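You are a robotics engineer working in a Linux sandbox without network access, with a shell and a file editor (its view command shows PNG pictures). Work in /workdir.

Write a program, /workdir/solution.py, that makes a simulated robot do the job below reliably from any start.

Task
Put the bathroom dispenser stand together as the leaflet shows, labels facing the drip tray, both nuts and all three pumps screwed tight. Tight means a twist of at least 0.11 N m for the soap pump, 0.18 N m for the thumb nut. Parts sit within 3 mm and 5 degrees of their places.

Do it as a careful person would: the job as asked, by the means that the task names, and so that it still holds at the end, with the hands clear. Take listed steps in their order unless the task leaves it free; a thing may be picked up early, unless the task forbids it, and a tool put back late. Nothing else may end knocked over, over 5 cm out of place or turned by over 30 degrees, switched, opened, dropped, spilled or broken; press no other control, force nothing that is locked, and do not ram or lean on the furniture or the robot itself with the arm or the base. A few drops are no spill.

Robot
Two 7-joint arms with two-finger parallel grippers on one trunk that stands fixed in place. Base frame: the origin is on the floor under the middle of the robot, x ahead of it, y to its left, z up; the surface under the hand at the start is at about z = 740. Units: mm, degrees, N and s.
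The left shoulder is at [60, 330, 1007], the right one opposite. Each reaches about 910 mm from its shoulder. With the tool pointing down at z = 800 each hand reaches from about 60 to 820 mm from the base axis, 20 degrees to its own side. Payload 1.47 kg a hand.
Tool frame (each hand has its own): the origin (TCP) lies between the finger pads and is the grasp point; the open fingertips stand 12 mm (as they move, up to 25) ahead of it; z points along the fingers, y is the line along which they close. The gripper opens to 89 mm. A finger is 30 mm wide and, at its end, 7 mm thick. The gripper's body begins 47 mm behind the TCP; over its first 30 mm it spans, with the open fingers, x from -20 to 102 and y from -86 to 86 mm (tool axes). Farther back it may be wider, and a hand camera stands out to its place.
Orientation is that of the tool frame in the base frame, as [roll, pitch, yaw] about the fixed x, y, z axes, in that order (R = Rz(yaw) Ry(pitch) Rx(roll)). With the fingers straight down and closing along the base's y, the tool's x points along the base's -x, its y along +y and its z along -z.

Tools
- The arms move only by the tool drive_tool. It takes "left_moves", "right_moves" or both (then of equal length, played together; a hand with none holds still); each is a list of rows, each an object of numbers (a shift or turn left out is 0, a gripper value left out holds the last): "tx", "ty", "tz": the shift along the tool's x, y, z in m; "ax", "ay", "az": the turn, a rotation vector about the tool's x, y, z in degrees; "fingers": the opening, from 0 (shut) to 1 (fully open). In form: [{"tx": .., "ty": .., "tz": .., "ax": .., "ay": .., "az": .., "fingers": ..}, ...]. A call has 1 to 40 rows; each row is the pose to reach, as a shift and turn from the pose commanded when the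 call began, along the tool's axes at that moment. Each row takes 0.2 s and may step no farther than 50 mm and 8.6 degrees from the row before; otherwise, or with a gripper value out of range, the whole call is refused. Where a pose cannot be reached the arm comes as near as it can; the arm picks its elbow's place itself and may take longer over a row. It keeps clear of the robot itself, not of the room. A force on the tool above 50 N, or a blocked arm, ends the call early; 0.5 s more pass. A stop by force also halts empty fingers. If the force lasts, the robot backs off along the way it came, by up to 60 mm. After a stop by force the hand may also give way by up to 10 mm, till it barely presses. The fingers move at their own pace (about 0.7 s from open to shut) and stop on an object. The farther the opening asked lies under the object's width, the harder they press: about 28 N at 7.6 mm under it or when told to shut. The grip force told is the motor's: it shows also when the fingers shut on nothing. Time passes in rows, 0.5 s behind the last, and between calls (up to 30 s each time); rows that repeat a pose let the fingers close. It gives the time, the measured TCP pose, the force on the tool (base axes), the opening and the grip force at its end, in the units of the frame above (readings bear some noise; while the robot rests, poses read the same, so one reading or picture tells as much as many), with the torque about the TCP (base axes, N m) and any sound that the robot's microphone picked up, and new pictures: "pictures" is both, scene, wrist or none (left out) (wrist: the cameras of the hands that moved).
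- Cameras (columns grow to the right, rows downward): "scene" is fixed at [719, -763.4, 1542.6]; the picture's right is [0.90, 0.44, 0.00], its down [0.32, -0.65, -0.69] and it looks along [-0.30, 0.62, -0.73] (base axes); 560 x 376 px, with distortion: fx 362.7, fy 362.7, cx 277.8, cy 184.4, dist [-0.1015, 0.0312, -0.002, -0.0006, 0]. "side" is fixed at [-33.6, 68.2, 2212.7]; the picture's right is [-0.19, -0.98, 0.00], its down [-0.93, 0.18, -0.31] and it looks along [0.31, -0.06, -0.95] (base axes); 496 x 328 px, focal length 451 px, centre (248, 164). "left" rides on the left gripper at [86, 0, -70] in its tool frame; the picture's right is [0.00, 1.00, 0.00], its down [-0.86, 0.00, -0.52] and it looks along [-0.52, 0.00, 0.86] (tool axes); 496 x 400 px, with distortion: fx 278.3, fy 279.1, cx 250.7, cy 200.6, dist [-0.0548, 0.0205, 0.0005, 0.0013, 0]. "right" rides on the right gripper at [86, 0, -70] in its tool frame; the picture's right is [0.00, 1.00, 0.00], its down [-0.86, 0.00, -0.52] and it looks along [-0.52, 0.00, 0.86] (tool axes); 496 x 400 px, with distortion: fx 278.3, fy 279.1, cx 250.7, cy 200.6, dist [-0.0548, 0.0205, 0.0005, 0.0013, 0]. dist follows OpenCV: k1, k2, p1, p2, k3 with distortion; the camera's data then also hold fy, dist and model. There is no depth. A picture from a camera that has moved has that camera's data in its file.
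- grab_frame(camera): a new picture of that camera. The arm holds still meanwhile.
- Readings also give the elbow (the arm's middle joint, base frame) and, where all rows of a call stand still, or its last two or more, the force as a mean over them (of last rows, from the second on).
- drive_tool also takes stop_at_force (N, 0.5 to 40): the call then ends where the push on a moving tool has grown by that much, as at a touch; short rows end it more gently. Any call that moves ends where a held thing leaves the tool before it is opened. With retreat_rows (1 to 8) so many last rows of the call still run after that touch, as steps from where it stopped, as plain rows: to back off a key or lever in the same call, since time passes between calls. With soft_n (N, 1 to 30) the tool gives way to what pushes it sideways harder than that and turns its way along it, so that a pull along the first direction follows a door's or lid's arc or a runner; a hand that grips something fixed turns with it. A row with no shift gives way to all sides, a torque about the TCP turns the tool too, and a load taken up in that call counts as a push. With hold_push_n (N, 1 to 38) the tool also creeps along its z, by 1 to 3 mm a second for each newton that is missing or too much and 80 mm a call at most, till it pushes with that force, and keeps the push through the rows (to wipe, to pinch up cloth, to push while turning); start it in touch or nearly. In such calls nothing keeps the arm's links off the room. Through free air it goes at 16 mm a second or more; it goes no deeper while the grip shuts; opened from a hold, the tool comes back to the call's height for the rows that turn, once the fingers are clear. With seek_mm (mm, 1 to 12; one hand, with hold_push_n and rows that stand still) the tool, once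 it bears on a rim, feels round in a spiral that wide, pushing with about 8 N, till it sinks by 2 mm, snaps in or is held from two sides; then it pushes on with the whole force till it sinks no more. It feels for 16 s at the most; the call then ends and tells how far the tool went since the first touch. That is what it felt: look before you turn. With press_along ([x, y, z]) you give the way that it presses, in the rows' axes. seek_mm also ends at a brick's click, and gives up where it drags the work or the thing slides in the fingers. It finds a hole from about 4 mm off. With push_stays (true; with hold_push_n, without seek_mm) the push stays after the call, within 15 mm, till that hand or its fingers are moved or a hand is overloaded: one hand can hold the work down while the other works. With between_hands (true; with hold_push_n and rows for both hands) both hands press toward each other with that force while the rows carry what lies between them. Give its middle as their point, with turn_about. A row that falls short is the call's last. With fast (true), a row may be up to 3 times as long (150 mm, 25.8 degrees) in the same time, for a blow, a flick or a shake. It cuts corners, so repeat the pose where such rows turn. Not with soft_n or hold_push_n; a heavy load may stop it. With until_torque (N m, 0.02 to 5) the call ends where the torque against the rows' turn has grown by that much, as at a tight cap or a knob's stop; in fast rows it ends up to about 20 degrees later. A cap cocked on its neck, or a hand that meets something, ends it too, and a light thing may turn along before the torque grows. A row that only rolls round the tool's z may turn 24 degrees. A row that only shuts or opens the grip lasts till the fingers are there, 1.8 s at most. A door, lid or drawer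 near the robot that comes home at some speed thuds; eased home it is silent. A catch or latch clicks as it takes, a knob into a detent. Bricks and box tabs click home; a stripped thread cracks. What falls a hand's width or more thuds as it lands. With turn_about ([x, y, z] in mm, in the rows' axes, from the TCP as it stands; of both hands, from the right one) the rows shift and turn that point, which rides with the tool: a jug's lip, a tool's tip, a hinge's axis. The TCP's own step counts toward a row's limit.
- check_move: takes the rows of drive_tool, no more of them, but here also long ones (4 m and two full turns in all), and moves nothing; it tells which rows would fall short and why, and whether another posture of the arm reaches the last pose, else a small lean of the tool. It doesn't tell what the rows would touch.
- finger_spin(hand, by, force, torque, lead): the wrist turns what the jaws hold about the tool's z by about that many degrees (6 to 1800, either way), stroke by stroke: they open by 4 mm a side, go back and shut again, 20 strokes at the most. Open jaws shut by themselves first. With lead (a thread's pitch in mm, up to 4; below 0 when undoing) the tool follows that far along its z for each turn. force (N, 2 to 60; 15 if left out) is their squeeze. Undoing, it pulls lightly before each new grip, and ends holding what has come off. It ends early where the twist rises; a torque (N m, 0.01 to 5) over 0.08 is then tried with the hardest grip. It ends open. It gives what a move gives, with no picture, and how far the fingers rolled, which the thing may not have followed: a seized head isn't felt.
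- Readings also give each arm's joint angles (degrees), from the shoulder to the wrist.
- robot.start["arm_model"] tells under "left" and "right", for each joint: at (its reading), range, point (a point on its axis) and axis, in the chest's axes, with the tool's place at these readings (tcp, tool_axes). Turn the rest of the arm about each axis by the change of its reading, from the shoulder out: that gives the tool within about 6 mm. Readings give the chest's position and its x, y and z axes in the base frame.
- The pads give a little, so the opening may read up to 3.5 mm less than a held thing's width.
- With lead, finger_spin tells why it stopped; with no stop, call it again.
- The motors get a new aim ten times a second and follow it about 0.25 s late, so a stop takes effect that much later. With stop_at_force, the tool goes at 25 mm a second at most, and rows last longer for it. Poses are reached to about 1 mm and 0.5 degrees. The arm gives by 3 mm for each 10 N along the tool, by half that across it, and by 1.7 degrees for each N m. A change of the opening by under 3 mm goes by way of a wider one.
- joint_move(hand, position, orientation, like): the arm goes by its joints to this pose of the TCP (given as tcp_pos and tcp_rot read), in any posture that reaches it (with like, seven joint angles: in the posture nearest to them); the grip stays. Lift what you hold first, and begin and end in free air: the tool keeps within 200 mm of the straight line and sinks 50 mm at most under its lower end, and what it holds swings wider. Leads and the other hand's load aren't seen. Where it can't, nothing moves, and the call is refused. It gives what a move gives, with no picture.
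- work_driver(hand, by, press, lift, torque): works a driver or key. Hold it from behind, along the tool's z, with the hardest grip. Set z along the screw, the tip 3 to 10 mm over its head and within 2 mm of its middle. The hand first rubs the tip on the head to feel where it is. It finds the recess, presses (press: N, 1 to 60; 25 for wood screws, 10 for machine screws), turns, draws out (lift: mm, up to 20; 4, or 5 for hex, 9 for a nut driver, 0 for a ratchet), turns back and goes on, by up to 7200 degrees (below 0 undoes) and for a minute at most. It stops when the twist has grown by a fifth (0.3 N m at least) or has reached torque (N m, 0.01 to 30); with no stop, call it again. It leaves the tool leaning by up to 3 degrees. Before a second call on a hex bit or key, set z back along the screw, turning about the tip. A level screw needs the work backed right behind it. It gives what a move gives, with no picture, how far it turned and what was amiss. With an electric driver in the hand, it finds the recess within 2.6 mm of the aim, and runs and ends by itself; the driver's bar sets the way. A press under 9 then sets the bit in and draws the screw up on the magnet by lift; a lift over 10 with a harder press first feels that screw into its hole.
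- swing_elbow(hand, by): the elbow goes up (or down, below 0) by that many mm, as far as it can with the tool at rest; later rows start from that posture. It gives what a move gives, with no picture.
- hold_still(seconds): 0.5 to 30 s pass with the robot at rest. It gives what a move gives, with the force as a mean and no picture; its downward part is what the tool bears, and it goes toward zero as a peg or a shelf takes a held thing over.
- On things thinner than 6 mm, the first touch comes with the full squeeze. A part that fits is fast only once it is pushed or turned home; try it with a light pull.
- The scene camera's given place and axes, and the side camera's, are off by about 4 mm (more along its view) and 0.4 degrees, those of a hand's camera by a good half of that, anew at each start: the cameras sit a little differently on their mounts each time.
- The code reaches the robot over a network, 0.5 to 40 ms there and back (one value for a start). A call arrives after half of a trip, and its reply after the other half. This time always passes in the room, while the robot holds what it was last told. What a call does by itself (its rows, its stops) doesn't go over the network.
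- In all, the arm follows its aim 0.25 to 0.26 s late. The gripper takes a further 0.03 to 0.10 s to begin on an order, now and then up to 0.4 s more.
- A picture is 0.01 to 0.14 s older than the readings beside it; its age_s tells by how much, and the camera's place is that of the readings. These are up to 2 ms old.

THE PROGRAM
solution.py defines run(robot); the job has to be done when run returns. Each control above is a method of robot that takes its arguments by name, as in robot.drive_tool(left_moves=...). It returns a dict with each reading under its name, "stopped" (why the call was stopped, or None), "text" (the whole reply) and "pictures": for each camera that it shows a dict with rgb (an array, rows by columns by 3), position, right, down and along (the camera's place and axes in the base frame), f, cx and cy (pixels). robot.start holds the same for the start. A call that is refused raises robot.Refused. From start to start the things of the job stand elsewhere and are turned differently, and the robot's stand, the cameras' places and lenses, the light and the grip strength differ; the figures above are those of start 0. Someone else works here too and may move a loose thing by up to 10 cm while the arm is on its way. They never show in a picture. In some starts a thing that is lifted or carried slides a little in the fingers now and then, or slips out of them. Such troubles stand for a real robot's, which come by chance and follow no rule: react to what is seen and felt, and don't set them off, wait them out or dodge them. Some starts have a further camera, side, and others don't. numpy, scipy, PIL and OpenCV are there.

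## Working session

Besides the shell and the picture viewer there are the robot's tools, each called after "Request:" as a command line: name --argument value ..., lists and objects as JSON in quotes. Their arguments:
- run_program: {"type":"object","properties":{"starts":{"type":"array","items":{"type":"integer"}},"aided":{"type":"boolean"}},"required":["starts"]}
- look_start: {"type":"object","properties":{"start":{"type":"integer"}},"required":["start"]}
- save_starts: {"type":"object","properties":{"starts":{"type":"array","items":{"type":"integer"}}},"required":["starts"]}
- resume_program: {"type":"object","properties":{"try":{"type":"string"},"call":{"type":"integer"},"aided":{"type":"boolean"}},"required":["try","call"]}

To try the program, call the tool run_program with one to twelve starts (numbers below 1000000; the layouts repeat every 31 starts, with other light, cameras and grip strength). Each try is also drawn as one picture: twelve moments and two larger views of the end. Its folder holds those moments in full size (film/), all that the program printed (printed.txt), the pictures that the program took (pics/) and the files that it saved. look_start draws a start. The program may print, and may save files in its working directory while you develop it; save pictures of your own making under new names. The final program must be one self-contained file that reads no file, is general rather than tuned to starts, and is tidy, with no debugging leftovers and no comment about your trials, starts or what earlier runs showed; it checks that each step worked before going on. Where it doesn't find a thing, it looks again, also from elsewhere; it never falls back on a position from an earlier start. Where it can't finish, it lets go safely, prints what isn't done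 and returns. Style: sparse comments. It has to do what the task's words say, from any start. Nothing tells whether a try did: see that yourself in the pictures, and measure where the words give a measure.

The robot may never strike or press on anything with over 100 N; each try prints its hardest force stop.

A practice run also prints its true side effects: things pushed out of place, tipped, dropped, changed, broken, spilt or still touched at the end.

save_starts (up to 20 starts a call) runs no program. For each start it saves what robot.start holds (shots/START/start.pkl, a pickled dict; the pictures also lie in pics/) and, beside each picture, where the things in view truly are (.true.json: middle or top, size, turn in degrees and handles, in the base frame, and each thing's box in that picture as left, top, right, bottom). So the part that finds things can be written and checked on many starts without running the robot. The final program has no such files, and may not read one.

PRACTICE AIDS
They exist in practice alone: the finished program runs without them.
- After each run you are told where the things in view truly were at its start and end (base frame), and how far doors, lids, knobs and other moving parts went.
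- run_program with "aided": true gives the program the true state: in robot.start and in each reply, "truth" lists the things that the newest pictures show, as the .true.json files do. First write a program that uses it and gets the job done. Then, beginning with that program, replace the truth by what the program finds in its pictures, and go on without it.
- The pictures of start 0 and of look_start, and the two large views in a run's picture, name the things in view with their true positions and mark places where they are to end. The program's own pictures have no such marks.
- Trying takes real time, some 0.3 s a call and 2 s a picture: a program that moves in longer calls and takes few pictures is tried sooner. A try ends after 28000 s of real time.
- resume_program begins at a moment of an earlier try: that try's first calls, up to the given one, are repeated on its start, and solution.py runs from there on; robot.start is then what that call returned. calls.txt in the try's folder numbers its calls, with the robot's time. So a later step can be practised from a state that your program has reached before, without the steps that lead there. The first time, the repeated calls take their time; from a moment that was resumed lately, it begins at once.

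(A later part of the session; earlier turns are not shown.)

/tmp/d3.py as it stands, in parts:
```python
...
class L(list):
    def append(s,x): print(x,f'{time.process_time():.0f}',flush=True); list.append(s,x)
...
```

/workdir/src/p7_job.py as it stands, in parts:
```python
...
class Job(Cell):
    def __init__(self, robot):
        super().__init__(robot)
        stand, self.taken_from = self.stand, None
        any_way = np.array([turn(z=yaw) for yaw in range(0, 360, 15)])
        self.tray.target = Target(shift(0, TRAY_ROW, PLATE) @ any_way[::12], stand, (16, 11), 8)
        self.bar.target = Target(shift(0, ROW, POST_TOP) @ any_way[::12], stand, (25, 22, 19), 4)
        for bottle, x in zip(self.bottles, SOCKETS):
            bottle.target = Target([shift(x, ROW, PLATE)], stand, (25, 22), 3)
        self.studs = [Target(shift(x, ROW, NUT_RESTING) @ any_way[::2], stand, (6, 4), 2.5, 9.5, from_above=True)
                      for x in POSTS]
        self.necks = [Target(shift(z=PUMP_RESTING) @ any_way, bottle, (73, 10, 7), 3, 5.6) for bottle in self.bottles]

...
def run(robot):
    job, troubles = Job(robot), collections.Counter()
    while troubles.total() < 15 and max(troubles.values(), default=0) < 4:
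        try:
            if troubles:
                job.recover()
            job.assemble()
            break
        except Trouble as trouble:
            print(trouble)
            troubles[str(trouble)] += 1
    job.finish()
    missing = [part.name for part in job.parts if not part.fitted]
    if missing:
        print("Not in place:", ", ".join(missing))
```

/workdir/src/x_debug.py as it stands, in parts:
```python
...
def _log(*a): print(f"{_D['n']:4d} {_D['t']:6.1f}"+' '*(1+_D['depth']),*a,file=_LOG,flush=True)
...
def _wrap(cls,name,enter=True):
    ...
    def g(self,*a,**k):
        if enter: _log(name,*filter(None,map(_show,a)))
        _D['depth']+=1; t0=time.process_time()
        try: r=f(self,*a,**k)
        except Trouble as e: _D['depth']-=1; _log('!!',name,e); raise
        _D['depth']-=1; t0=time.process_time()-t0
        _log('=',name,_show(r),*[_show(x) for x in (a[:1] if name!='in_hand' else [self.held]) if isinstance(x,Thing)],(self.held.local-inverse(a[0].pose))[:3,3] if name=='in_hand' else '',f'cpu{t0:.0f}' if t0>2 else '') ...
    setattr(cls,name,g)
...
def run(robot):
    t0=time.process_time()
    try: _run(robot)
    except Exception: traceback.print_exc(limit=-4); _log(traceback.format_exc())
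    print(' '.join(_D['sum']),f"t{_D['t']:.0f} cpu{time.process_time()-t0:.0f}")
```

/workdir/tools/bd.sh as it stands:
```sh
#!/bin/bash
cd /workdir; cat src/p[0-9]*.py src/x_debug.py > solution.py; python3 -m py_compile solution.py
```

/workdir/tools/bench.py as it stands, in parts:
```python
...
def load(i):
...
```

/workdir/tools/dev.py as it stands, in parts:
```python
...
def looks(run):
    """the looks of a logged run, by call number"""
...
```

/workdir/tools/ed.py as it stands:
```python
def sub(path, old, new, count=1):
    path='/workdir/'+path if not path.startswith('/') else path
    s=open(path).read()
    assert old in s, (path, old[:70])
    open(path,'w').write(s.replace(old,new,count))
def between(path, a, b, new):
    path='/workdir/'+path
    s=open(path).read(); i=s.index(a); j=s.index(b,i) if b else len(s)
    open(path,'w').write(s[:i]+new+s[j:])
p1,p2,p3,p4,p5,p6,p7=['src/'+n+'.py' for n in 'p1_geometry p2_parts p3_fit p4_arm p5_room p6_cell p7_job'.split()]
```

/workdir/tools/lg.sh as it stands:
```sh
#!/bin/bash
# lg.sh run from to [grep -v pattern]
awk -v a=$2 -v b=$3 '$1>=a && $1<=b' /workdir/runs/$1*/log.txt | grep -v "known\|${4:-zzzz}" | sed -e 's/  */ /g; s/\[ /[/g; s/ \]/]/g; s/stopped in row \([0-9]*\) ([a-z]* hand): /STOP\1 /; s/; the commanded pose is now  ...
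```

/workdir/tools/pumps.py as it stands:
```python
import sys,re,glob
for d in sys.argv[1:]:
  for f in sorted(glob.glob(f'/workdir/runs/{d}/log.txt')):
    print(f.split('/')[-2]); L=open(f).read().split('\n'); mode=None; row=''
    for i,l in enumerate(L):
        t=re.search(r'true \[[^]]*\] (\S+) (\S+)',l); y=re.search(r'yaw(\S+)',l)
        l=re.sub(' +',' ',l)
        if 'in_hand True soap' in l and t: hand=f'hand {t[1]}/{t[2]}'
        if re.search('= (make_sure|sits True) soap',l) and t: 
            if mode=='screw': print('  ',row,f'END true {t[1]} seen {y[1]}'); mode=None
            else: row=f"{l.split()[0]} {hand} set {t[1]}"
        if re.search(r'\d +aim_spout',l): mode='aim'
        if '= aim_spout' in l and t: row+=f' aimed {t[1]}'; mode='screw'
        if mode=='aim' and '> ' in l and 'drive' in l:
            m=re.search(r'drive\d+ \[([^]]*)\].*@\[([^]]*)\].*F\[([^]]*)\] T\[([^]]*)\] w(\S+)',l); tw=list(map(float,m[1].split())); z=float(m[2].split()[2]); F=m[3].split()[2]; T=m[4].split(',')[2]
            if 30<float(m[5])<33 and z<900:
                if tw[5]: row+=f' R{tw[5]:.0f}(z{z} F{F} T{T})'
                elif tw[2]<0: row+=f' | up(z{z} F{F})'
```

```bash
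cd /workdir; W=200 tools/lg.sh 032_start172 551 590 "look\|support\|best_fit\|> [lr]\|evidence\| fit \|install"; python3 tools/pumps.py '032_*' | cut -c1-200 | tail -40
```

```text
 551 963.3 settle_upright 0.46 soap pump [418 -4.4 844.4] yaw-116.4 | true [417.0, -4.0, 845.0] -116.0 0 err[1 -0.4 -0.6]
 551 963.3 in_seat True 
 551 963.3 = make_sure soap pump [418 -4.4 844.4] yaw-116.4 | true [417.0, -4.0, 845.0] -116.0 0 err[1 -0.4 -0.6] 
 551 963.3 = fasten cpu70
 551 963.3 fasten
 551 963.3 bring soap pump [765.9 -411.8 758.6] yaw-132.2 tilt101.7 | true [767.0, -411.0, 758.0] -130.0 102 err[-1.1 -0.8 0.6]
 551 963.3 = plan_step soap pump [765.9 -411.8 758.6] yaw-132.2 tilt101.7 | true [767.0, -411.0, 758.0] -130.0 102 err[-1.1 -0.8 0.6] 
 553 969.8 = confirm True soap pump [765.4 -412 757.4] yaw-134.2 tilt100.8 | true [767.0, -411.0, 758.0] -130.0 102 err[-1.6 -1 -0.6] 
 553 969.8 take soap pump [765.4 -412 757.4] yaw-134.2 tilt100.8 | true [767.0, -411.0, 758.0] -130.0 102 err[-1.6 -1 -0.6] pick(right w31.6 at[-17.2 4.6 80.3] z[0.8 -0.2 -0.5] lift[0 0 45])
 557 981.8 = take soap pump [765 -412.1 804.3] yaw-134.2 tilt100.8 | true [767.0, -411.0, 758.0] -130.0 102 err[-2 -1.1 46.3] 
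 557 981.8 put soap pump [765 -412.1 804.3] yaw-134.2 tilt100.8 | true [767.0, -411.0, 758.0] -130.0 102 err[-2 -1.1 46.3] grasp([-17.2 4.6 80.3] z[0.84, -0.22, -0.5]) place([396 -72 800.6] base=body 
 559 987.5 = in_hand True soap pump [399 -62.3 954.2] yaw169.0 tilt2.2 | true [400.0, -62.0, 955.0] 168.0 2 err[-1 -0.3 -0.8] [1.3 -0.9 -2.4] 
 559 987.5 = check_stand 
 560 990.5 lower 3 False
 567 1004.3 = lower True 
 569 1007.8 = put soap pump [397.7 -63 851] yaw169.2 | true [417.0, -4.0, 845.0] -116.0 0 err[-19.3 -59 6] 
 569 1007.8 = bring soap pump [397.7 -63 851] yaw169.2 | true [417.0, -4.0, 845.0] -116.0 0 err[-19.3 -59 6] 
 569 1007.8 aim_spout soap pump [397.7 -63 851] yaw169.2 | true [417.0, -4.0, 845.0] -116.0 0 err[-19.3 -59 6]
 573 1016.4 make_sure soap pump [397.7 -63 851] yaw169.2 | true [398.0, -62.0, 851.0] 168.0 0 err[-0.3 -1 0] did not stay on its thread
 573 1016.4 settle_upright 0.30 soap pump [397.2 -62.3 850] yaw167.2 | true [398.0, -62.0, 851.0] 168.0 0 err[-0.8 -0.3 -1]
 573 1016.4 in_seat False 
 573 1016.4 !! make_sure the soap pump did not stay on its thread
 573 1016.4 !! aim_spout the soap pump did not stay on its thread
 573 1016.4 !! fasten the soap pump did not stay on its thread
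 573 1016.4 recover
 573 1016.4 review
 573 1016.4 measure_stand
 580 1033.0 = measure_stand cpu2
 580 1033.0 settle_upright 0.50 drip tray [378.7 15.2 760.1] yaw64.7 | true [379.0, 15.0, 760.0] -116.0 0 err[-0.3 0.2 0.1]
 580 1033.0 in_seat True 
 580 1033.0 = review cpu3
 580 1033.0 hunt soap pump None
 580 1033.0 inspect soap pump None 200
 588 1054.5 = spot 1.14 soap pump [397.7 -62.9 849.9] yaw166.8 | true [398.0, -62.0, 851.0] 168.0 0 err[-0.3 -0.9 -1.1] cpu21
 588 1054.5 = inspect True soap pump [397.7 -62.9 849.9] yaw166.8 | true [398.0, -62.0, 851.0] 168.0 0 err[-0.3 -0.9 -1.1] cpu22
 588 1054.5 = hunt soap pump [397.7 -62.9 849.9] yaw166.8 | true [398.0, -62.0, 851.0] 168.0 0 err[-0.3 -0.9 -1.1] cpu22
 588 1054.5 = recover cpu25
 588 1054.5 draw_stand_near
 588 1054.5 = draw_stand_near 
 588 1054.5 fasten
 588 1054.5 = fasten 
 588 1054.5 fasten
 588 1054.5 = fasten 
 588 1054.5 fasten
 588 1054.5 = fasten 
 588 1054.5 fasten
 588 1054.5 = fasten 
 588 1054.5 fasten
 588 1054.5 aim_spout soap pump [397.7 -62.9 849.9] yaw166.8 | true [398.0, -62.0, 851.0] 168.0 0 err[-0.3 -0.9 -1.1]
032_start155
   453 hand 120.0/1 set -164.0 aimed -164.0 END true -164.0 seen -164.2
   534 hand 122.0/1 set -165.0 aimed -165.0 END true -165.0 seen -165.1
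   625 hand 78.0/2 set -164.0 aimed -164.0 END true -161.0 seen -161.1
032_start158
   372 hand 154.0/2 set -87.0 aimed -87.0 END true -87.0 seen -86.6
   488 hand 77.0/3 set -88.0 aimed -88.0 END true -89.0 seen -88.8
   569 hand -101.0/3 set -87.0 aimed -87.0 END true -87.0 seen -87.1
032_start160
   410 hand -49.0/1 set 161.0 aimed 161.0 END true 161.0 seen 161.1
   494 hand 87.0/0 set 160.0 aimed 160.0 END true 160.0 seen 160.5
   576 hand 116.0/1 set 161.0 aimed 161.0 END true 161.0 seen 160.6
032_start161
032_start164
   431 hand -101.0/1 set 170.0 aimed 170.0 END true 169.0 seen 169.9
   518 hand 100.0/0 set 169.0 aimed 169.0 END true 168.0 seen 168.5
   601 hand 87.0/3 set 169.0 aimed 169.0 END true 169.0 seen 169.4
032_start165
   432 hand 53.0/1 set 160.0 aimed 160.0 END true 160.0 seen 160.2
   518 hand -52.0/1 set 158.0 aimed 158.0 END true 158.0 seen 158.0
   596 hand 129.0/1 set 158.0 aimed 158.0 END true 158.0 seen 158.4
032_start168
   378 hand -117.0/1 set -148.0 aimed -148.0 END true -148.0 seen -148.1
   476 hand 120.0/1 set -148.0 aimed -148.0 END true -149.0 seen -148.2
   557 hand 135.0/1 set -149.0 aimed -149.0 END true -150.0 seen -149.7
032_start172
   428 hand 152.0/2 set -116.0 aimed -116.0 END true -116.0 seen -116.6
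   510 hand 154.0/1 set -116.0 aimed -116.0 END true -116.0 seen -116.4
   610 hand 168.0/2 set -115.0 aimed -115.0 END true -116.0 seen -115.5
```

```bash
cd /workdir; for r in runs/03[12]_*; do echo $r $(awk '/ lower 8 /{f=1} f&&/> [lr] /{l=$0; if(!g) g=$0} f&&/= lower/{print g; print l; print $0; f=0; g=""}' $r/log.txt | sed -e 's/.*@\[\([^]]*\)\].*F\[\([^]]*\)\].*w[0-9.]* *\(stopped in row [0-9]*\)\?.*/\1 F \2 \3/' -e 's/.*= lower/=/' | awk '{if($1=="=") print $2; else print "z",$3,"F",$7,$11}'); done; grep -h "^  51 \|^  61 " runs/032_start155/log.txt | cut -c1-600
```

```text
runs/031_start128 z 802.1 F -1.1 z 790.9 F 1. True
runs/031_start131 z 798.7 F 0.8 z 798.4 F 0.4 False z 800.7 F -0.3 z 790.9 F 1.5 True
runs/031_start135 z 801.3 F -0.3 z 791. F -0.1 True
runs/031_start139 z 801.9 F -0.2 z 790.9 F 1.1 True
runs/031_start140 z 802.2 F 0.2 z 790.8 F 1.1 True
runs/031_start141 z 801.9 F 0.1 z 791. F 0.6 True
runs/031_start144 z 800.6 F 0.1 z 791. F 1.2 True
runs/031_start149 z 801.1 F -1. z 790.9 F 1.2 True
runs/032_start155 z 798.1 F -0.4 z 790.8 F -0.3 False z 796.7 F 0.2 z 787.1 F 8.4 True
runs/032_start158 z 800.6 F 0.3 z 790.9 F 0.7 True
runs/032_start160 z 801.6 F 0. z 790.9 F 0.1 True
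runs/032_start161 z 801.1 F -0.2 z 790.8 F -0.1 True
runs/032_start164 z 799.7 F -0.6 z 790.8 F -0.1 True
runs/032_start165 z 801. F -0.4 z 790.7 F -0.6 True
runs/032_start168 z 799.1 F -1. z 790.8 F 0.5 True
runs/032_start172 z 799.9 F -0.7 z 791. F 1.6 True z 802.3 F -0.1 z 790.9 F 0.7 True
  51  122.5      > r drive7 [ 0.1  0.  24.8 -0.  -0.   0. ] {'stop_at_force': 6} @[561.8 -86.4 790.8] q[  0  34  29 106 -22  46  25] F[-0.9 -0.1 -0.3] T[0.02, 0.0, 0.01] w33.9 stopped in row 3 (right hand): the force on the tool changed by as much as was asked; the commanded pose now lies on the row's line, as far along as the tool got
  51  122.5     = lower False  
  61  131.5      > r drive7 [ 0.   0.  25.5  0.   0.   0. ] {'stop_at_force': 6} @[562.1 -86.3 790.7] q[  0  33  28 106 -22  45  25] F[-0.5 -0.1 -0.2] T[-0.02, 0.0, 0.0] w33.9 stopped in row 3 (right hand): the force on the tool changed by as much as was asked; the commanded pose now lies on the row's line, as far along as the tool got
```

```bash
cd /workdir; ls -la runs/032_start161 | head; tail -12 runs/032_start161/log.txt | cut -c1-260; cat runs/032_start161/printed.txt 2>/dev/null; grep -c . runs/032_start161/log.txt; grep "!!" runs/032_start161/log.txt | head; free -m
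```

```text
total 692
drwxr-xr-x  4 agent agent   4096 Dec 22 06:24 .
drwxr-xr-x 79 agent agent   4096 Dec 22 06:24 ..
drwxr-xr-x  2 agent agent  20480 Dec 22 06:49 .link
-rw-r--r--  1 agent agent  84072 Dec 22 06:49 log.txt
-rw-r--r--  1 agent agent 439568 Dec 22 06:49 looks.pkl
drwxr-xr-x  2 agent agent  12288 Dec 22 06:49 pics
-rw-r--r--  1 agent agent     51 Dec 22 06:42 printed.txt
-rw-r--r--  1 agent agent 120103 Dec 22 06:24 solution.py
 374  795.0     > r drive13 [-32.1 -32.7   6.1 -17.    0.  -88.4]  @[558.9 -66.4 939.4] q[ -4  32  46  88 -31  79 -41] F[0.4 0.6 0.7] T[0.0, -0.01, -0.02] w0.0
 375  795.0     look right [560.1  31.  990.2]
 376  796.4     > r swing0  {'by': 300} @[559.2 -66.5 939.7] q[ 16  25  20  88 -18  75 -49] F[ 0.6 -0.9  0.2] T[0.01, 0.0, 0.04] w0.0 right hand out of reach, approached as far as the arm can: row 1
 377  799.5     > r drive13 [-29.4 -76.1  20.2 -28.4 -11.8 -85.6]  @[ 482.6 -100.3  926.2] q[   8   -7   24  140  -24   27 -128] F[0.1 0.4 0.3] T[0.0, -0.01, 0.01] w0.0
 378  799.5     look right [375.5 -99.1 950.2]
 378  799.5     = spot 0.00 thumb nut None  
 378  799.5     = spot 0.00 thumb nut None  
 378  799.5     = spot 0.00 thumb nut None  
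 378  799.5     = spot 0.00 thumb nut None  
 378  799.5     = spot 0.00 thumb nut None  
 378  799.5     = spot 0.00 thumb nut None  
 378  799.5     = spot 0.00 thumb nut None  
the lock bar slipped out
the thumb nut slipped out
703
 129  250.5    !! put the lock bar slipped out
 129  250.5   !! bring the lock bar slipped out
 129  250.5  !! install the lock bar slipped out
 277  535.2    !! put the thumb nut slipped out
 277  535.2   !! bring the thumb nut slipped out
 277  535.2  !! fasten the thumb nut slipped out
 347  725.7   !! hunt the thumb nut is nowhere to be seen
               total        used        free      shared  buff/cache   available
Mem:            3984         346        3663          13         197        3638
Swap:              0           0           0
```

```bash
cd /workdir; W=200 tools/lg.sh 032_start161 262 380 "look\|support\|best_fit\|evidence\| fit \|install\|> [lr] " | uniq | cut -c1-190; W=200 tools/lg.sh 032_start161 272 280 "zzz" | grep "> "
```

```text
 268 508.3 = spot 1.78 soap pump [722.7 -135.9 759.3] yaw-155.9 tilt102.7 | true [722.0, -137.0, 758.0] -153.0 102 err[0.7 1.1 1.3] cpu7
 268 508.3 = inspect True soap pump [722.7 -135.9 759.3] yaw-155.9 tilt102.7 | true [722.0, -137.0, 758.0] -153.0 102 err[0.7 1.1 1.3] cpu22
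 268 508.3 = hunt soap pump [722.7 -135.9 759.3] yaw-155.9 tilt102.7 | true [722.0, -137.0, 758.0] -153.0 102 err[0.7 1.1 1.3] cpu22
 268 508.3 = plan_step thumb nut [704.9 54.7 748.7] yaw0.0 | true [705.0, 54.0, 749.0] 124.0 0 err[-0.1 0.7 -0.3] 
 271 524.4 = confirm True thumb nut [705.1 54.8 748.7] yaw0.0 | true [705.0, 54.0, 749.0] 124.0 0 err[0.1 0.8 -0.3] 
 271 524.4 take thumb nut [705.1 54.8 748.7] yaw0.0 | true [705.0, 54.0, 749.0] 124.0 0 err[0.1 0.8 -0.3] pick(left w26.3 at[0 0 29.3] z[0 0 -1] lift[0 0 45])
 276 532.7 = take thumb nut [704.7 53.2 793.5] yaw0.0 | true [705.0, 54.0, 749.0] 124.0 0 err[-0.3 -0.8 44.5] 
 276 532.7 put thumb nut [704.7 53.2 793.5] yaw0.0 | true [705.0, 54.0, 749.0] 124.0 0 err[-0.3 -0.8 44.5] grasp([0 0 29.3] z[0.0, 0.0, -1.0]) place([547.1 27.8 863.5] base=stand)
 277 535.2 !! put the thumb nut slipped out
 277 535.2 !! bring the thumb nut slipped out
 277 535.2 !! fasten the thumb nut slipped out
 277 535.2 recover
 279 536.7 review
 279 536.7 measure_stand
 288 550.6 = measure_stand cpu3
 288 550.6 settle_upright 0.57 drip tray [586.1 -102.2 759.9] yaw84.1 | true [586.0, -102.0, 760.0] -96.0 0 err[0.1 -0.2 -0.1]
 288 550.6 in_seat True 
 288 550.6 = review cpu4
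 288 550.6 hunt thumb nut None
 288 550.6 inspect thumb nut None 200
 296 562.8 = spot 0.00 thumb nut None cpu20
 296 562.8 = inspect False thumb nut None cpu21
 316 611.4 = spot 0.76 thumb nut [870.1 659.9 748.7] yaw0.0 | true [522.0, -223.0, 863.0] -70.0 0 err[348.1 882.9 -114.3] 
 316 611.4 inspect thumb nut [870.1 659.9 748.7] yaw0.0 | true [522.0, -223.0, 863.0] -70.0 0 err[348.1 882.9 -114.3] 60
 318 616.3 = spot 0.00 thumb nut None cpu5
 318 616.3 = inspect False thumb nut None cpu5
 323 636.8 = spot 0.00 thumb nut None 
 323 636.8 = spot 0.00 thumb nut None cpu8
 332 659.9 = spot 0.00 thumb nut None 
 332 659.9 = spot 0.00 thumb nut None cpu18
 337 692.0 = spot 0.00 thumb nut None 
 337 692.0 = spot 0.00 thumb nut None cpu8
 341 708.0 = spot 0.00 thumb nut None 
 341 708.0 = spot 0.00 thumb nut None cpu8
 347 725.7 = spot 0.00 thumb nut None 
 347 725.7 = spot 0.00 thumb nut None cpu11
 347 725.7 !! hunt the thumb nut is nowhere to be seen
 347 725.7 = recover cpu101
 347 725.7 draw_stand_near
 347 725.7 = draw_stand_near 
 347 725.7 fasten
 347 725.7 = fasten 
 347 725.7 fasten
 347 725.7 bring thumb nut None
 347 725.7 hunt thumb nut None
 364 760.8 = spot 0.00 thumb nut None 
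 369 777.9 = spot 0.00 thumb nut None 
 369 777.9 = spot 0.00 thumb nut None cpu7
 378 799.5 = spot 0.00 thumb nut None 
 272 527.9 > l d3 [-0.1 0.1 70 0 0 0] {f6} @[704.3 54.8 775.7] q[16 63 15 53 -15 66 89] F[-0.2 0 -0.2] T[0.01, 0.01, 0.0] w39.9
 273 528.7 > l d1 [0.4 0.7 6.4 0 0 0] {f6} @[706 54.2 769.9] q[16 64 15 52 -15 66 89] F[-0.1 -0.4 -0.4] T[-0.03, 0.02, 0.0] w39.9
 274 529.5 > l d1 [0.1 -0.8 0.4 0 0 0] {f6} @[704.3 55.3 768.2] q[16 63 15 53 -15 65 89] F[-0.3 -0.4 0.1] T[0.01, 0.0, 0.02] w39.9
 275 530.4 > l d1 [0 0 0 0 0 0] @[704.4 55.3 768.3] q[15 63 15 54 -15 64 89] F[0.6 0.3 -0.4] T[0.0, 0.02, -0.02] w26.6
 276 532.7 > l d2 [0 0 -45 0 0 0] {f14} @[704 53.7 813.1] q[16 60 16 53 -14 69 89] F[0.5 -0.1 0.1] T[0.05, 0.03, 0.02] w26.6
 277 535.2 > l d10 [-102.7 -123.2 -124.5 0 0 35.7] @[576.8 27.8 959.1] q[10 28 27 84 -13 72 68] F[0.4 -0.3 0.9] T[0.01, -0.03, 0.04] w0.0 heard: thud STOP10 the held thing left the tool
 278 536.0 > l d1 [0 0 0 0 0 0] @[577.8 27.7 959.1] q[10 28 27 83 -13 72 68] F[-0.3 -0.2 0.7] T[-0.02, 0.0, 0.01] w0.0
 279 536.7 > l d1 [0 0 0 0 0 0] @[577.9 27.7 959] q[10 28 27 83 -13 72 68] F[0.2 -0.7 -0.5] T[-0.03, -0.01, -0.01] w0.0
 280 538.5 > l d5 [-82.1 100.5 25 -0.1 -1 -0.2] @[557 -98.1 931.8] q[25 43 26 64 -17 76 79] F[0.4 -0.3 0.1] T[-0.01, 0.05, 0.01] w0.0
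```

```bash
cd /workdir; python3 - <<'E'
import pickle,numpy as np
np.set_printoptions(suppress=True,precision=0,linewidth=200)
f=open('runs/032_start161/looks.pkl','rb'); L=[]
while True:
    try: L.append(pickle.load(f))
    except Exception: break
for l in L:
    if l['n']>265: print(l['n'],l['side'],l['tool'][:3,3],[(t['centre'],t['tilt']) for t in l['truth'] if 'nut' in t['name']])
l=[l for l in L if l['n']>280][0]
for t in l['truth']: print(t['name'],t['centre'],t['yaw'],t['tilt'])
E
cat tools/show.py
```

```text
266 right [ 703. -147.  895.] [([705.0, 54.0, 749.0], 0), ([522.0, -223.0, 863.0], 0)]
268 right [ 722. -162.  894.] [([705.0, 54.0, 749.0], 0), ([522.0, -223.0, 863.0], 0)]
271 left [705.  55. 845.] [([705.0, 54.0, 749.0], 0), ([522.0, -223.0, 863.0], 0)]
281 left [557. -98. 932.] [([1096.0, -284.0, 754.0], 90), ([522.0, -223.0, 863.0], 0)]
283 left [558. -98. 934.] [([1096.0, -284.0, 754.0], 90), ([522.0, -223.0, 863.0], 0)]
286 left [ 511. -128.  924.] [([1096.0, -284.0, 754.0], 90), ([522.0, -223.0, 863.0], 0)]
288 left [493.  12. 952.] [([1096.0, -284.0, 754.0], 90), ([522.0, -223.0, 863.0], 0)]
290 left [577. 130. 955.] [([1096.0, -284.0, 754.0], 90), ([522.0, -223.0, 863.0], 0)]
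292 left [579.  37. 984.] [([1096.0, -284.0, 754.0], 90), ([522.0, -223.0, 863.0], 0)]
294 left [569.  28. 984.] [([1096.0, -284.0, 754.0], 90), ([522.0, -223.0, 863.0], 0)]
296 left [478.  28. 955.] [([1096.0, -284.0, 754.0], 90), ([522.0, -223.0, 863.0], 0)]
300 right [ 405. -130. 1058.] [([1096.0, -284.0, 754.0], 90), ([522.0, -223.0, 863.0], 0)]
302 right [ 666. -130. 1059.] [([1096.0, -284.0, 754.0], 90), ([522.0, -223.0, 863.0], 0)]
304 right [ 662. -429. 1060.] [([1096.0, -284.0, 754.0], 90), ([522.0, -223.0, 863.0], 0)]
306 right [ 403. -439. 1058.] [([1096.0, -284.0, 754.0], 90), ([522.0, -223.0, 863.0], 0)]
309 left [ 402.  130. 1061.] [([1096.0, -284.0, 754.0], 90), ([522.0, -223.0, 863.0], 0)]
312 left [ 664.  130. 1060.] [([1096.0, -284.0, 754.0], 90), ([522.0, -223.0, 863.0], 0)]
314 left [ 664.  432. 1060.] [([1096.0, -284.0, 754.0], 90), ([522.0, -223.0, 863.0], 0)]
316 left [ 403.  439. 1059.] [([1096.0, -284.0, 754.0], 90), ([522.0, -223.0, 863.0], 0)]
318 left [782. 461. 906.] [([1096.0, -284.0, 754.0], 90), ([522.0, -223.0, 863.0], 0)]
320 left [ 605. -279.  884.] [([1096.0, -284.0, 754.0], 90), ([522.0, -223.0, 863.0], 0)]
323 right [ 682. -411.  926.] [([1096.0, -284.0, 754.0], 90), ([522.0, -223.0, 863.0], 0)]
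325 right [ 558. -176.  926.] [([1096.0, -284.0, 754.0], 90), ([522.0, -223.0, 863.0], 0)]
327 right [ 590. -100.  940.] [([1096.0, -284.0, 754.0], 90), ([522.0, -223.0, 863.0], 0)]
329 right [559. -68. 940.] [([1096.0, -284.0, 754.0], 90), ([522.0, -223.0, 863.0], 0)]
332 right [483. -99. 927.] [([1096.0, -284.0, 754.0], 90), ([522.0, -223.0, 863.0], 0)]
335 right [ 729. -378.  925.] [([1096.0, -284.0, 754.0], 90), ([522.0, -223.0, 863.0], 0)]
337 right [ 727. -529.  882.] [([1096.0, -284.0, 754.0], 90), ([522.0, -223.0, 863.0], 0)]
339 right [ 724. -270.  884.] [([1096.0, -284.0, 754.0], 90), ([522.0, -223.0, 863.0], 0)]
341 right [ 697. -121.  939.] [([1096.0, -284.0, 754.0], 90), ([522.0, -223.0, 863.0], 0)]
343 right [ 501. -358.  942.] [([1096.0, -284.0, 754.0], 90), ([522.0, -223.0, 863.0], 0)]
345 right [ 433. -506.  882.] [([1096.0, -284.0, 754.0], 90), ([522.0, -223.0, 863.0], 0)]
347 right [ 533. -392.  940.] [([1096.0, -284.0, 754.0], 90), ([522.0, -223.0, 863.0], 0)]
349 right [ 404. -130. 1059.] [([1096.0, -284.0, 754.0], 90), ([522.0, -223.0, 863.0], 0)]
351 right [ 665. -132. 1059.] [([1096.0, -284.0, 754.0], 90), ([522.0, -223.0, 863.0], 0)]
353 right [ 662. -430. 1058.] [([1096.0, -284.0, 754.0], 90), ([522.0, -223.0, 863.0], 0)]
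355 right [ 401. -438. 1060.] [([1096.0, -284.0, 754.0], 90), ([522.0, -223.0, 863.0], 0)]
358 left [ 403.  130. 1063.] [([1096.0, -284.0, 754.0], 90), ([522.0, -223.0, 863.0], 0)]
360 left [ 664.  130. 1061.] [([1096.0, -284.0, 754.0], 90), ([522.0, -223.0, 863.0], 0)]
362 left [ 664.  430. 1060.] [([1096.0, -284.0, 754.0], 90), ([522.0, -223.0, 863.0], 0)]
364 left [ 403.  440. 1060.] [([1096.0, -284.0, 754.0], 90), ([522.0, -223.0, 863.0], 0)]
366 left [ 605. -277.  884.] [([1096.0, -284.0, 754.0], 90), ([522.0, -223.0, 863.0], 0)]
369 right [ 683. -412.  926.] [([1096.0, -284.0, 754.0], 90), ([522.0, -223.0, 863.0], 0)]
371 right [ 558. -176.  926.] [([1096.0, -284.0, 754.0], 90), ([522.0, -223.0, 863.0], 0)]
373 right [ 592. -101.  940.] [([1096.0, -284.0, 754.0], 90), ([522.0, -223.0, 863.0], 0)]
375 right [559. -66. 939.] [([1096.0, -284.0, 754.0], 90), ([522.0, -223.0, 863.0], 0)]
378 right [ 483. -100.  926.] [([1096.0, -284.0, 754.0], 90), ([522.0, -223.0, 863.0], 0)]
dispenser stand [556.0, -100.0, 803.0] 84.0 0
shampoo bottle [527.0, -168.0, 810.0] 84.0 0
conditioner bottle [535.0, -98.0, 810.0] 84.0 0
body wash bottle [541.0, -29.0, 810.0] 84.0 0
lock bar [535.0, -98.0, 851.0] -96.0 0
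drip tray [586.0, -102.0, 760.0] -96.0 0
soap pump [722.0, -137.0, 758.0] -153.0 102
soap pump [794.0, -413.0, 758.0] 82.0 102
soap pump [500.0, -393.0, 752.0] 22.0 90
thumb nut [1096.0, -284.0, 754.0] 159.0 90
thumb nut [522.0, -223.0, 863.0] -70.0 0
pump holder [720.0, -345.0, 779.0] -98.0 0
# show.py run n1 n2 ... : draws the model known at each look
exec(open('/workdir/tools/dev.py').read())
Ls=looks(sys.argv[1]); ims=[]
for n in sys.argv[2:]:
    L=Ls[min(Ls,key=lambda k:abs(k-int(n)))]; v=viewof(L); T=known(thingsof(L))
    im=draw(v,[] if os.environ.get('RAW') else T,s=float(os.environ.get('S',1.3)),blockers=T); cv2.putText(im,str(L['n']),(5,20),0,.7,(0,255,255),2); ims.append(im)
montage(ims,int(os.environ.get('C',2)),'/workdir/view/show.png')
```

```bash
cd /workdir; ls -lt --time-style=full-iso runs/032_start161/.link | head -6; ls -t runs/032_start161/.link | head -2 | while read f; do echo "== $f"; head -c 400 runs/032_start161/.link/$f; echo; done
```

```text
total 3060
-rw-r--r-- 1 agent agent   66 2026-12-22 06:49:03.254249660 +0000 call378
-rw-r--r-- 1 agent agent 2448 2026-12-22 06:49:00.530249520 +0000 call377
-rw-r--r-- 1 agent agent   76 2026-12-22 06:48:59.158592379 +0000 call376
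-rw-r--r-- 1 agent agent   66 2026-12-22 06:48:57.874249383 +0000 call375
-rw-r--r-- 1 agent agent 2432 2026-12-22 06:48:54.827098517 +0000 call374
== call378
{"name": "grab_frame", "input": {"camera": "right"}, "slept": 0.0}
== call377
{"name": "drive_tool", "input": {"right_moves": [{"tx": -0.0025946915035090397, "ty": -0.00038411092797707626, "tz": 0.0004128627098506286, "ax": -1.4087165616530337, "ay": -0.01573732325450531, "az": -3.6146419433922263, "fingers": 0.0}, {"tx": -0.007380552865899318, "ty": -0.0016078333480631954, "tz": 0.0012517644686736275, "ax": -3.9436527129395573, "ay": -0.19080187257124426, "az": -10.2766678
```

```bash
cd /workdir; cat tools/pumps.py; python3 tools/pumps.py '03[01]_*' | cut -c1-120; for r in runs/031_*; do echo $r $(grep -m1 "= measure_stand\|known stand" $r/log.txt | sed 's/.*true//' ) $(grep " fit .* stand" $r/log.txt | tail -1 | sed 's/.*true//'); done
```

```text
import sys,re,glob
for d in sys.argv[1:]:
  for f in sorted(glob.glob(f'/workdir/runs/{d}/log.txt')):
    print(f.split('/')[-2]); L=open(f).read().split('\n'); mode=None; row=''
    for i,l in enumerate(L):
        t=re.search(r'true \[[^]]*\] (\S+) (\S+)',l); y=re.search(r'yaw(\S+)',l)
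        l=re.sub(' +',' ',l)
        if 'in_hand True soap' in l and t: hand=f'hand {t[1]}/{t[2]}'
        if re.search('= (make_sure|sits True) soap',l) and t: 
            if mode=='screw': print('  ',row,f'END true {t[1]} seen {y[1]}'); mode=None
            else: row=f"{l.split()[0]} {hand} set {t[1]}"
        if re.search(r'\d +aim_spout',l): mode='aim'
        if '= aim_spout' in l and t: row+=f' aimed {t[1]}'; mode='screw'
        if mode=='aim' and '> ' in l and 'drive' in l:
            m=re.search(r'drive\d+ \[([^]]*)\].*@\[([^]]*)\].*F\[([^]]*)\] T\[([^]]*)\] w(\S+)',l); tw=list(map(float,m[1].split())); z=float(m[2].split()[2]); F=m[3].split()[2]; T=m[4].split(',')[2]
            if 30<float(m[5])<33 and z<900:
                if tw[5]: row+=f' R{tw[5]:.0f}(z{z} F{F} T{T})'
                elif tw[2]<0: row+=f' | up(z{z} F{F})'
030_start33
   450 hand -3.0/0 set -94.0 aimed -94.0 END true -95.0 seen -94.8
   592 hand 132.0/5 set -92.0 aimed -92.0 END true -97.0 seen -97.3
   721 hand 124.0/1 set -92.0 aimed -92.0 END true -93.0 seen -92.9
030_start39
   1126 hand 101.0/0 set 145.0 aimed 145.0 END true 144.0 seen 144.9
   1214 hand 57.0/7 set 147.0 aimed 147.0 END true 147.0 seen 147.5
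   1323 hand -138.0/1 set 147.0 aimed 147.0 END true 146.0 seen 145.7
030_start41
   592 hand -51.0/28 set 171.0 aimed 171.0 END true 170.0 seen 170.3
   673 hand 140.0/4 set 173.0 aimed 173.0 END true 173.0 seen 173.7
   858 hand -54.0/1 set 174.0 aimed 174.0 END true 174.0 seen 174.3
030_start74
   955 hand -4.0/1 set -20.0 aimed -20.0 END true -21.0 seen -12.9
   1048 hand -82.0/1 set -21.0 aimed -21.0 END true -23.0 seen -14.8
   1151 hand 69.0/1 set -21.0 aimed -21.0 END true -21.0 seen -21.6
031_start128
   536 hand 133.0/39 set 11.0 aimed 11.0 END true 11.0 seen 10.5
   622 hand 111.0/0 set 11.0 aimed 11.0 END true 11.0 seen 18.2
   718 hand 115.0/13 set 11.0 aimed 11.0 END true 11.0 seen -2.2
031_start131
   504 hand -48.0/1 set 39.0 aimed 39.0 END true 40.0 seen 39.7
   608 hand -64.0/1 set 38.0 aimed 38.0 END true 39.0 seen 38.9
   794 hand -5.0/6 set 39.0 aimed 39.0 END true 38.0 seen 23.1
031_start135
   686 hand 9.0/39 set -87.0 aimed -87.0 END true -92.0 seen -91.9
   771 hand -72.0/2 set -86.0 aimed -86.0 END true -86.0 seen -86.1
   933 hand -90.0/4 set -91.0 aimed -91.0 END true -93.0 seen -92.4
031_start139
   353 hand -26.0/1 set -92.0 aimed -92.0 END true -92.0 seen -92.0
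   453 hand -76.0/1 set -91.0 aimed -91.0 END true -91.0 seen -91.2
   672 hand -66.0/0 set -93.0 aimed -93.0 END true -94.0 seen -93.8
031_start140
   435 hand 58.0/43 set -82.0 aimed -82.0 END true -85.0 seen -85.0
   553 hand -82.0/5 set -81.0 aimed -81.0 END true -80.0 seen -80.0
   658 hand -83.0/1 set -81.0 aimed -81.0 END true -82.0 seen -81.3
031_start141
031_start144
   345 hand 126.0/0 set -145.0 aimed -145.0 END true -145.0 seen -144.2
   433 hand -20.0/35 set -146.0 aimed -146.0 END true -148.0 seen -148.2
   511 hand -85.0/2 set -144.0 aimed -144.0 END true -145.0 seen -144.7
031_start149
   524 hand 31.0/1 set 106.0 aimed 106.0 END true 105.0 seen 104.6
   637 hand 125.0/0 set 107.0 aimed 107.0 END true 107.0 seen 121.7
   727 hand 113.0/1 set 107.0 aimed 107.0 END true 107.0 seen 107.0
runs/031_start128 [671.0, 111.0, 803.0] -4.0 0 err[ 0.3 -0.3 0. ] [608.0, 148.0, 803.0] 11.0 0 err[0.4 0.8 0. ]
runs/031_start131 [630.0, -57.0, 803.0] -2.0 0 err[-0.1 0.1 0. ] [611.0, 58.0, 803.0] 40.0 0 err[-0.6 -0.3 0. ]
runs/031_start135 [554.0, 41.0, 803.0] -87.0 0 err[-0.3 -0.1 0. ] [548.0, 38.0, 803.0] -90.0 0 err[-0.9 -0.9 0. ]
runs/031_start139 [532.0, 90.0, 803.0] -91.0 0 err[0.4 0.1 0. ] [529.0, 78.0, 803.0] -94.0 0 err[-0.2 -0.2 0. ]
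runs/031_start140 [552.0, -100.0, 803.0] -81.0 0 err[-0.5 -0. 0. ] [551.0, -100.0, 803.0] -81.0 0 err[-0.1 -0.1 0. ]
runs/031_start141 [406.0, 2.0, 803.0] -116.0 0 err[ 0.4 -0.1 0. ] [406.0, 2.0, 803.0] -116.0 0 err[0.3 0.1 0. ]
runs/031_start144 [487.0, -77.0, 803.0] -144.0 0 err[-0.3 -0.2 0. ] [487.0, -78.0, 803.0] -144.0 0 err[-0.2 1.1 0. ]
runs/031_start149 [498.0, -10.0, 803.0] 105.0 0 err[-0.3 -0.2 0. ] [504.0, -9.0, 803.0] 108.0 0 err[-0.1 0.6 0. ]
```

```bash
cd /workdir; python3 - <<'E'
exec(open('/workdir/tools/ed.py').read())
sub(p7,"stand, (16, 11), 8)","stand, (17, 12), 10.5)")
sub(p7,'''        except Trouble as trouble:
            print(trouble)
''','''        except Exception as trouble:
            print(trouble)
''')
sub('src/x_debug.py','''        except Trouble as e: _D['depth']-=1; _log('!!',name,e); raise
''','''        except Trouble as e: _D['depth']-=1; _log('!!',name,e); raise
        except Exception: _D['depth']-=1; _log('!! BUG',traceback.format_exc()); print('BUG',name); raise
''')
sub('src/x_debug.py','''cpu{time.process_time()-t0:.0f}")''','''cpu{time.process_time()-t0:.0f} mem{resource.getrusage(0).ru_maxrss//1000}")''')
sub('src/x_debug.py','import pickle,','import resource, pickle,')
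E
tools/bd.sh
```

```text
(no output)
```

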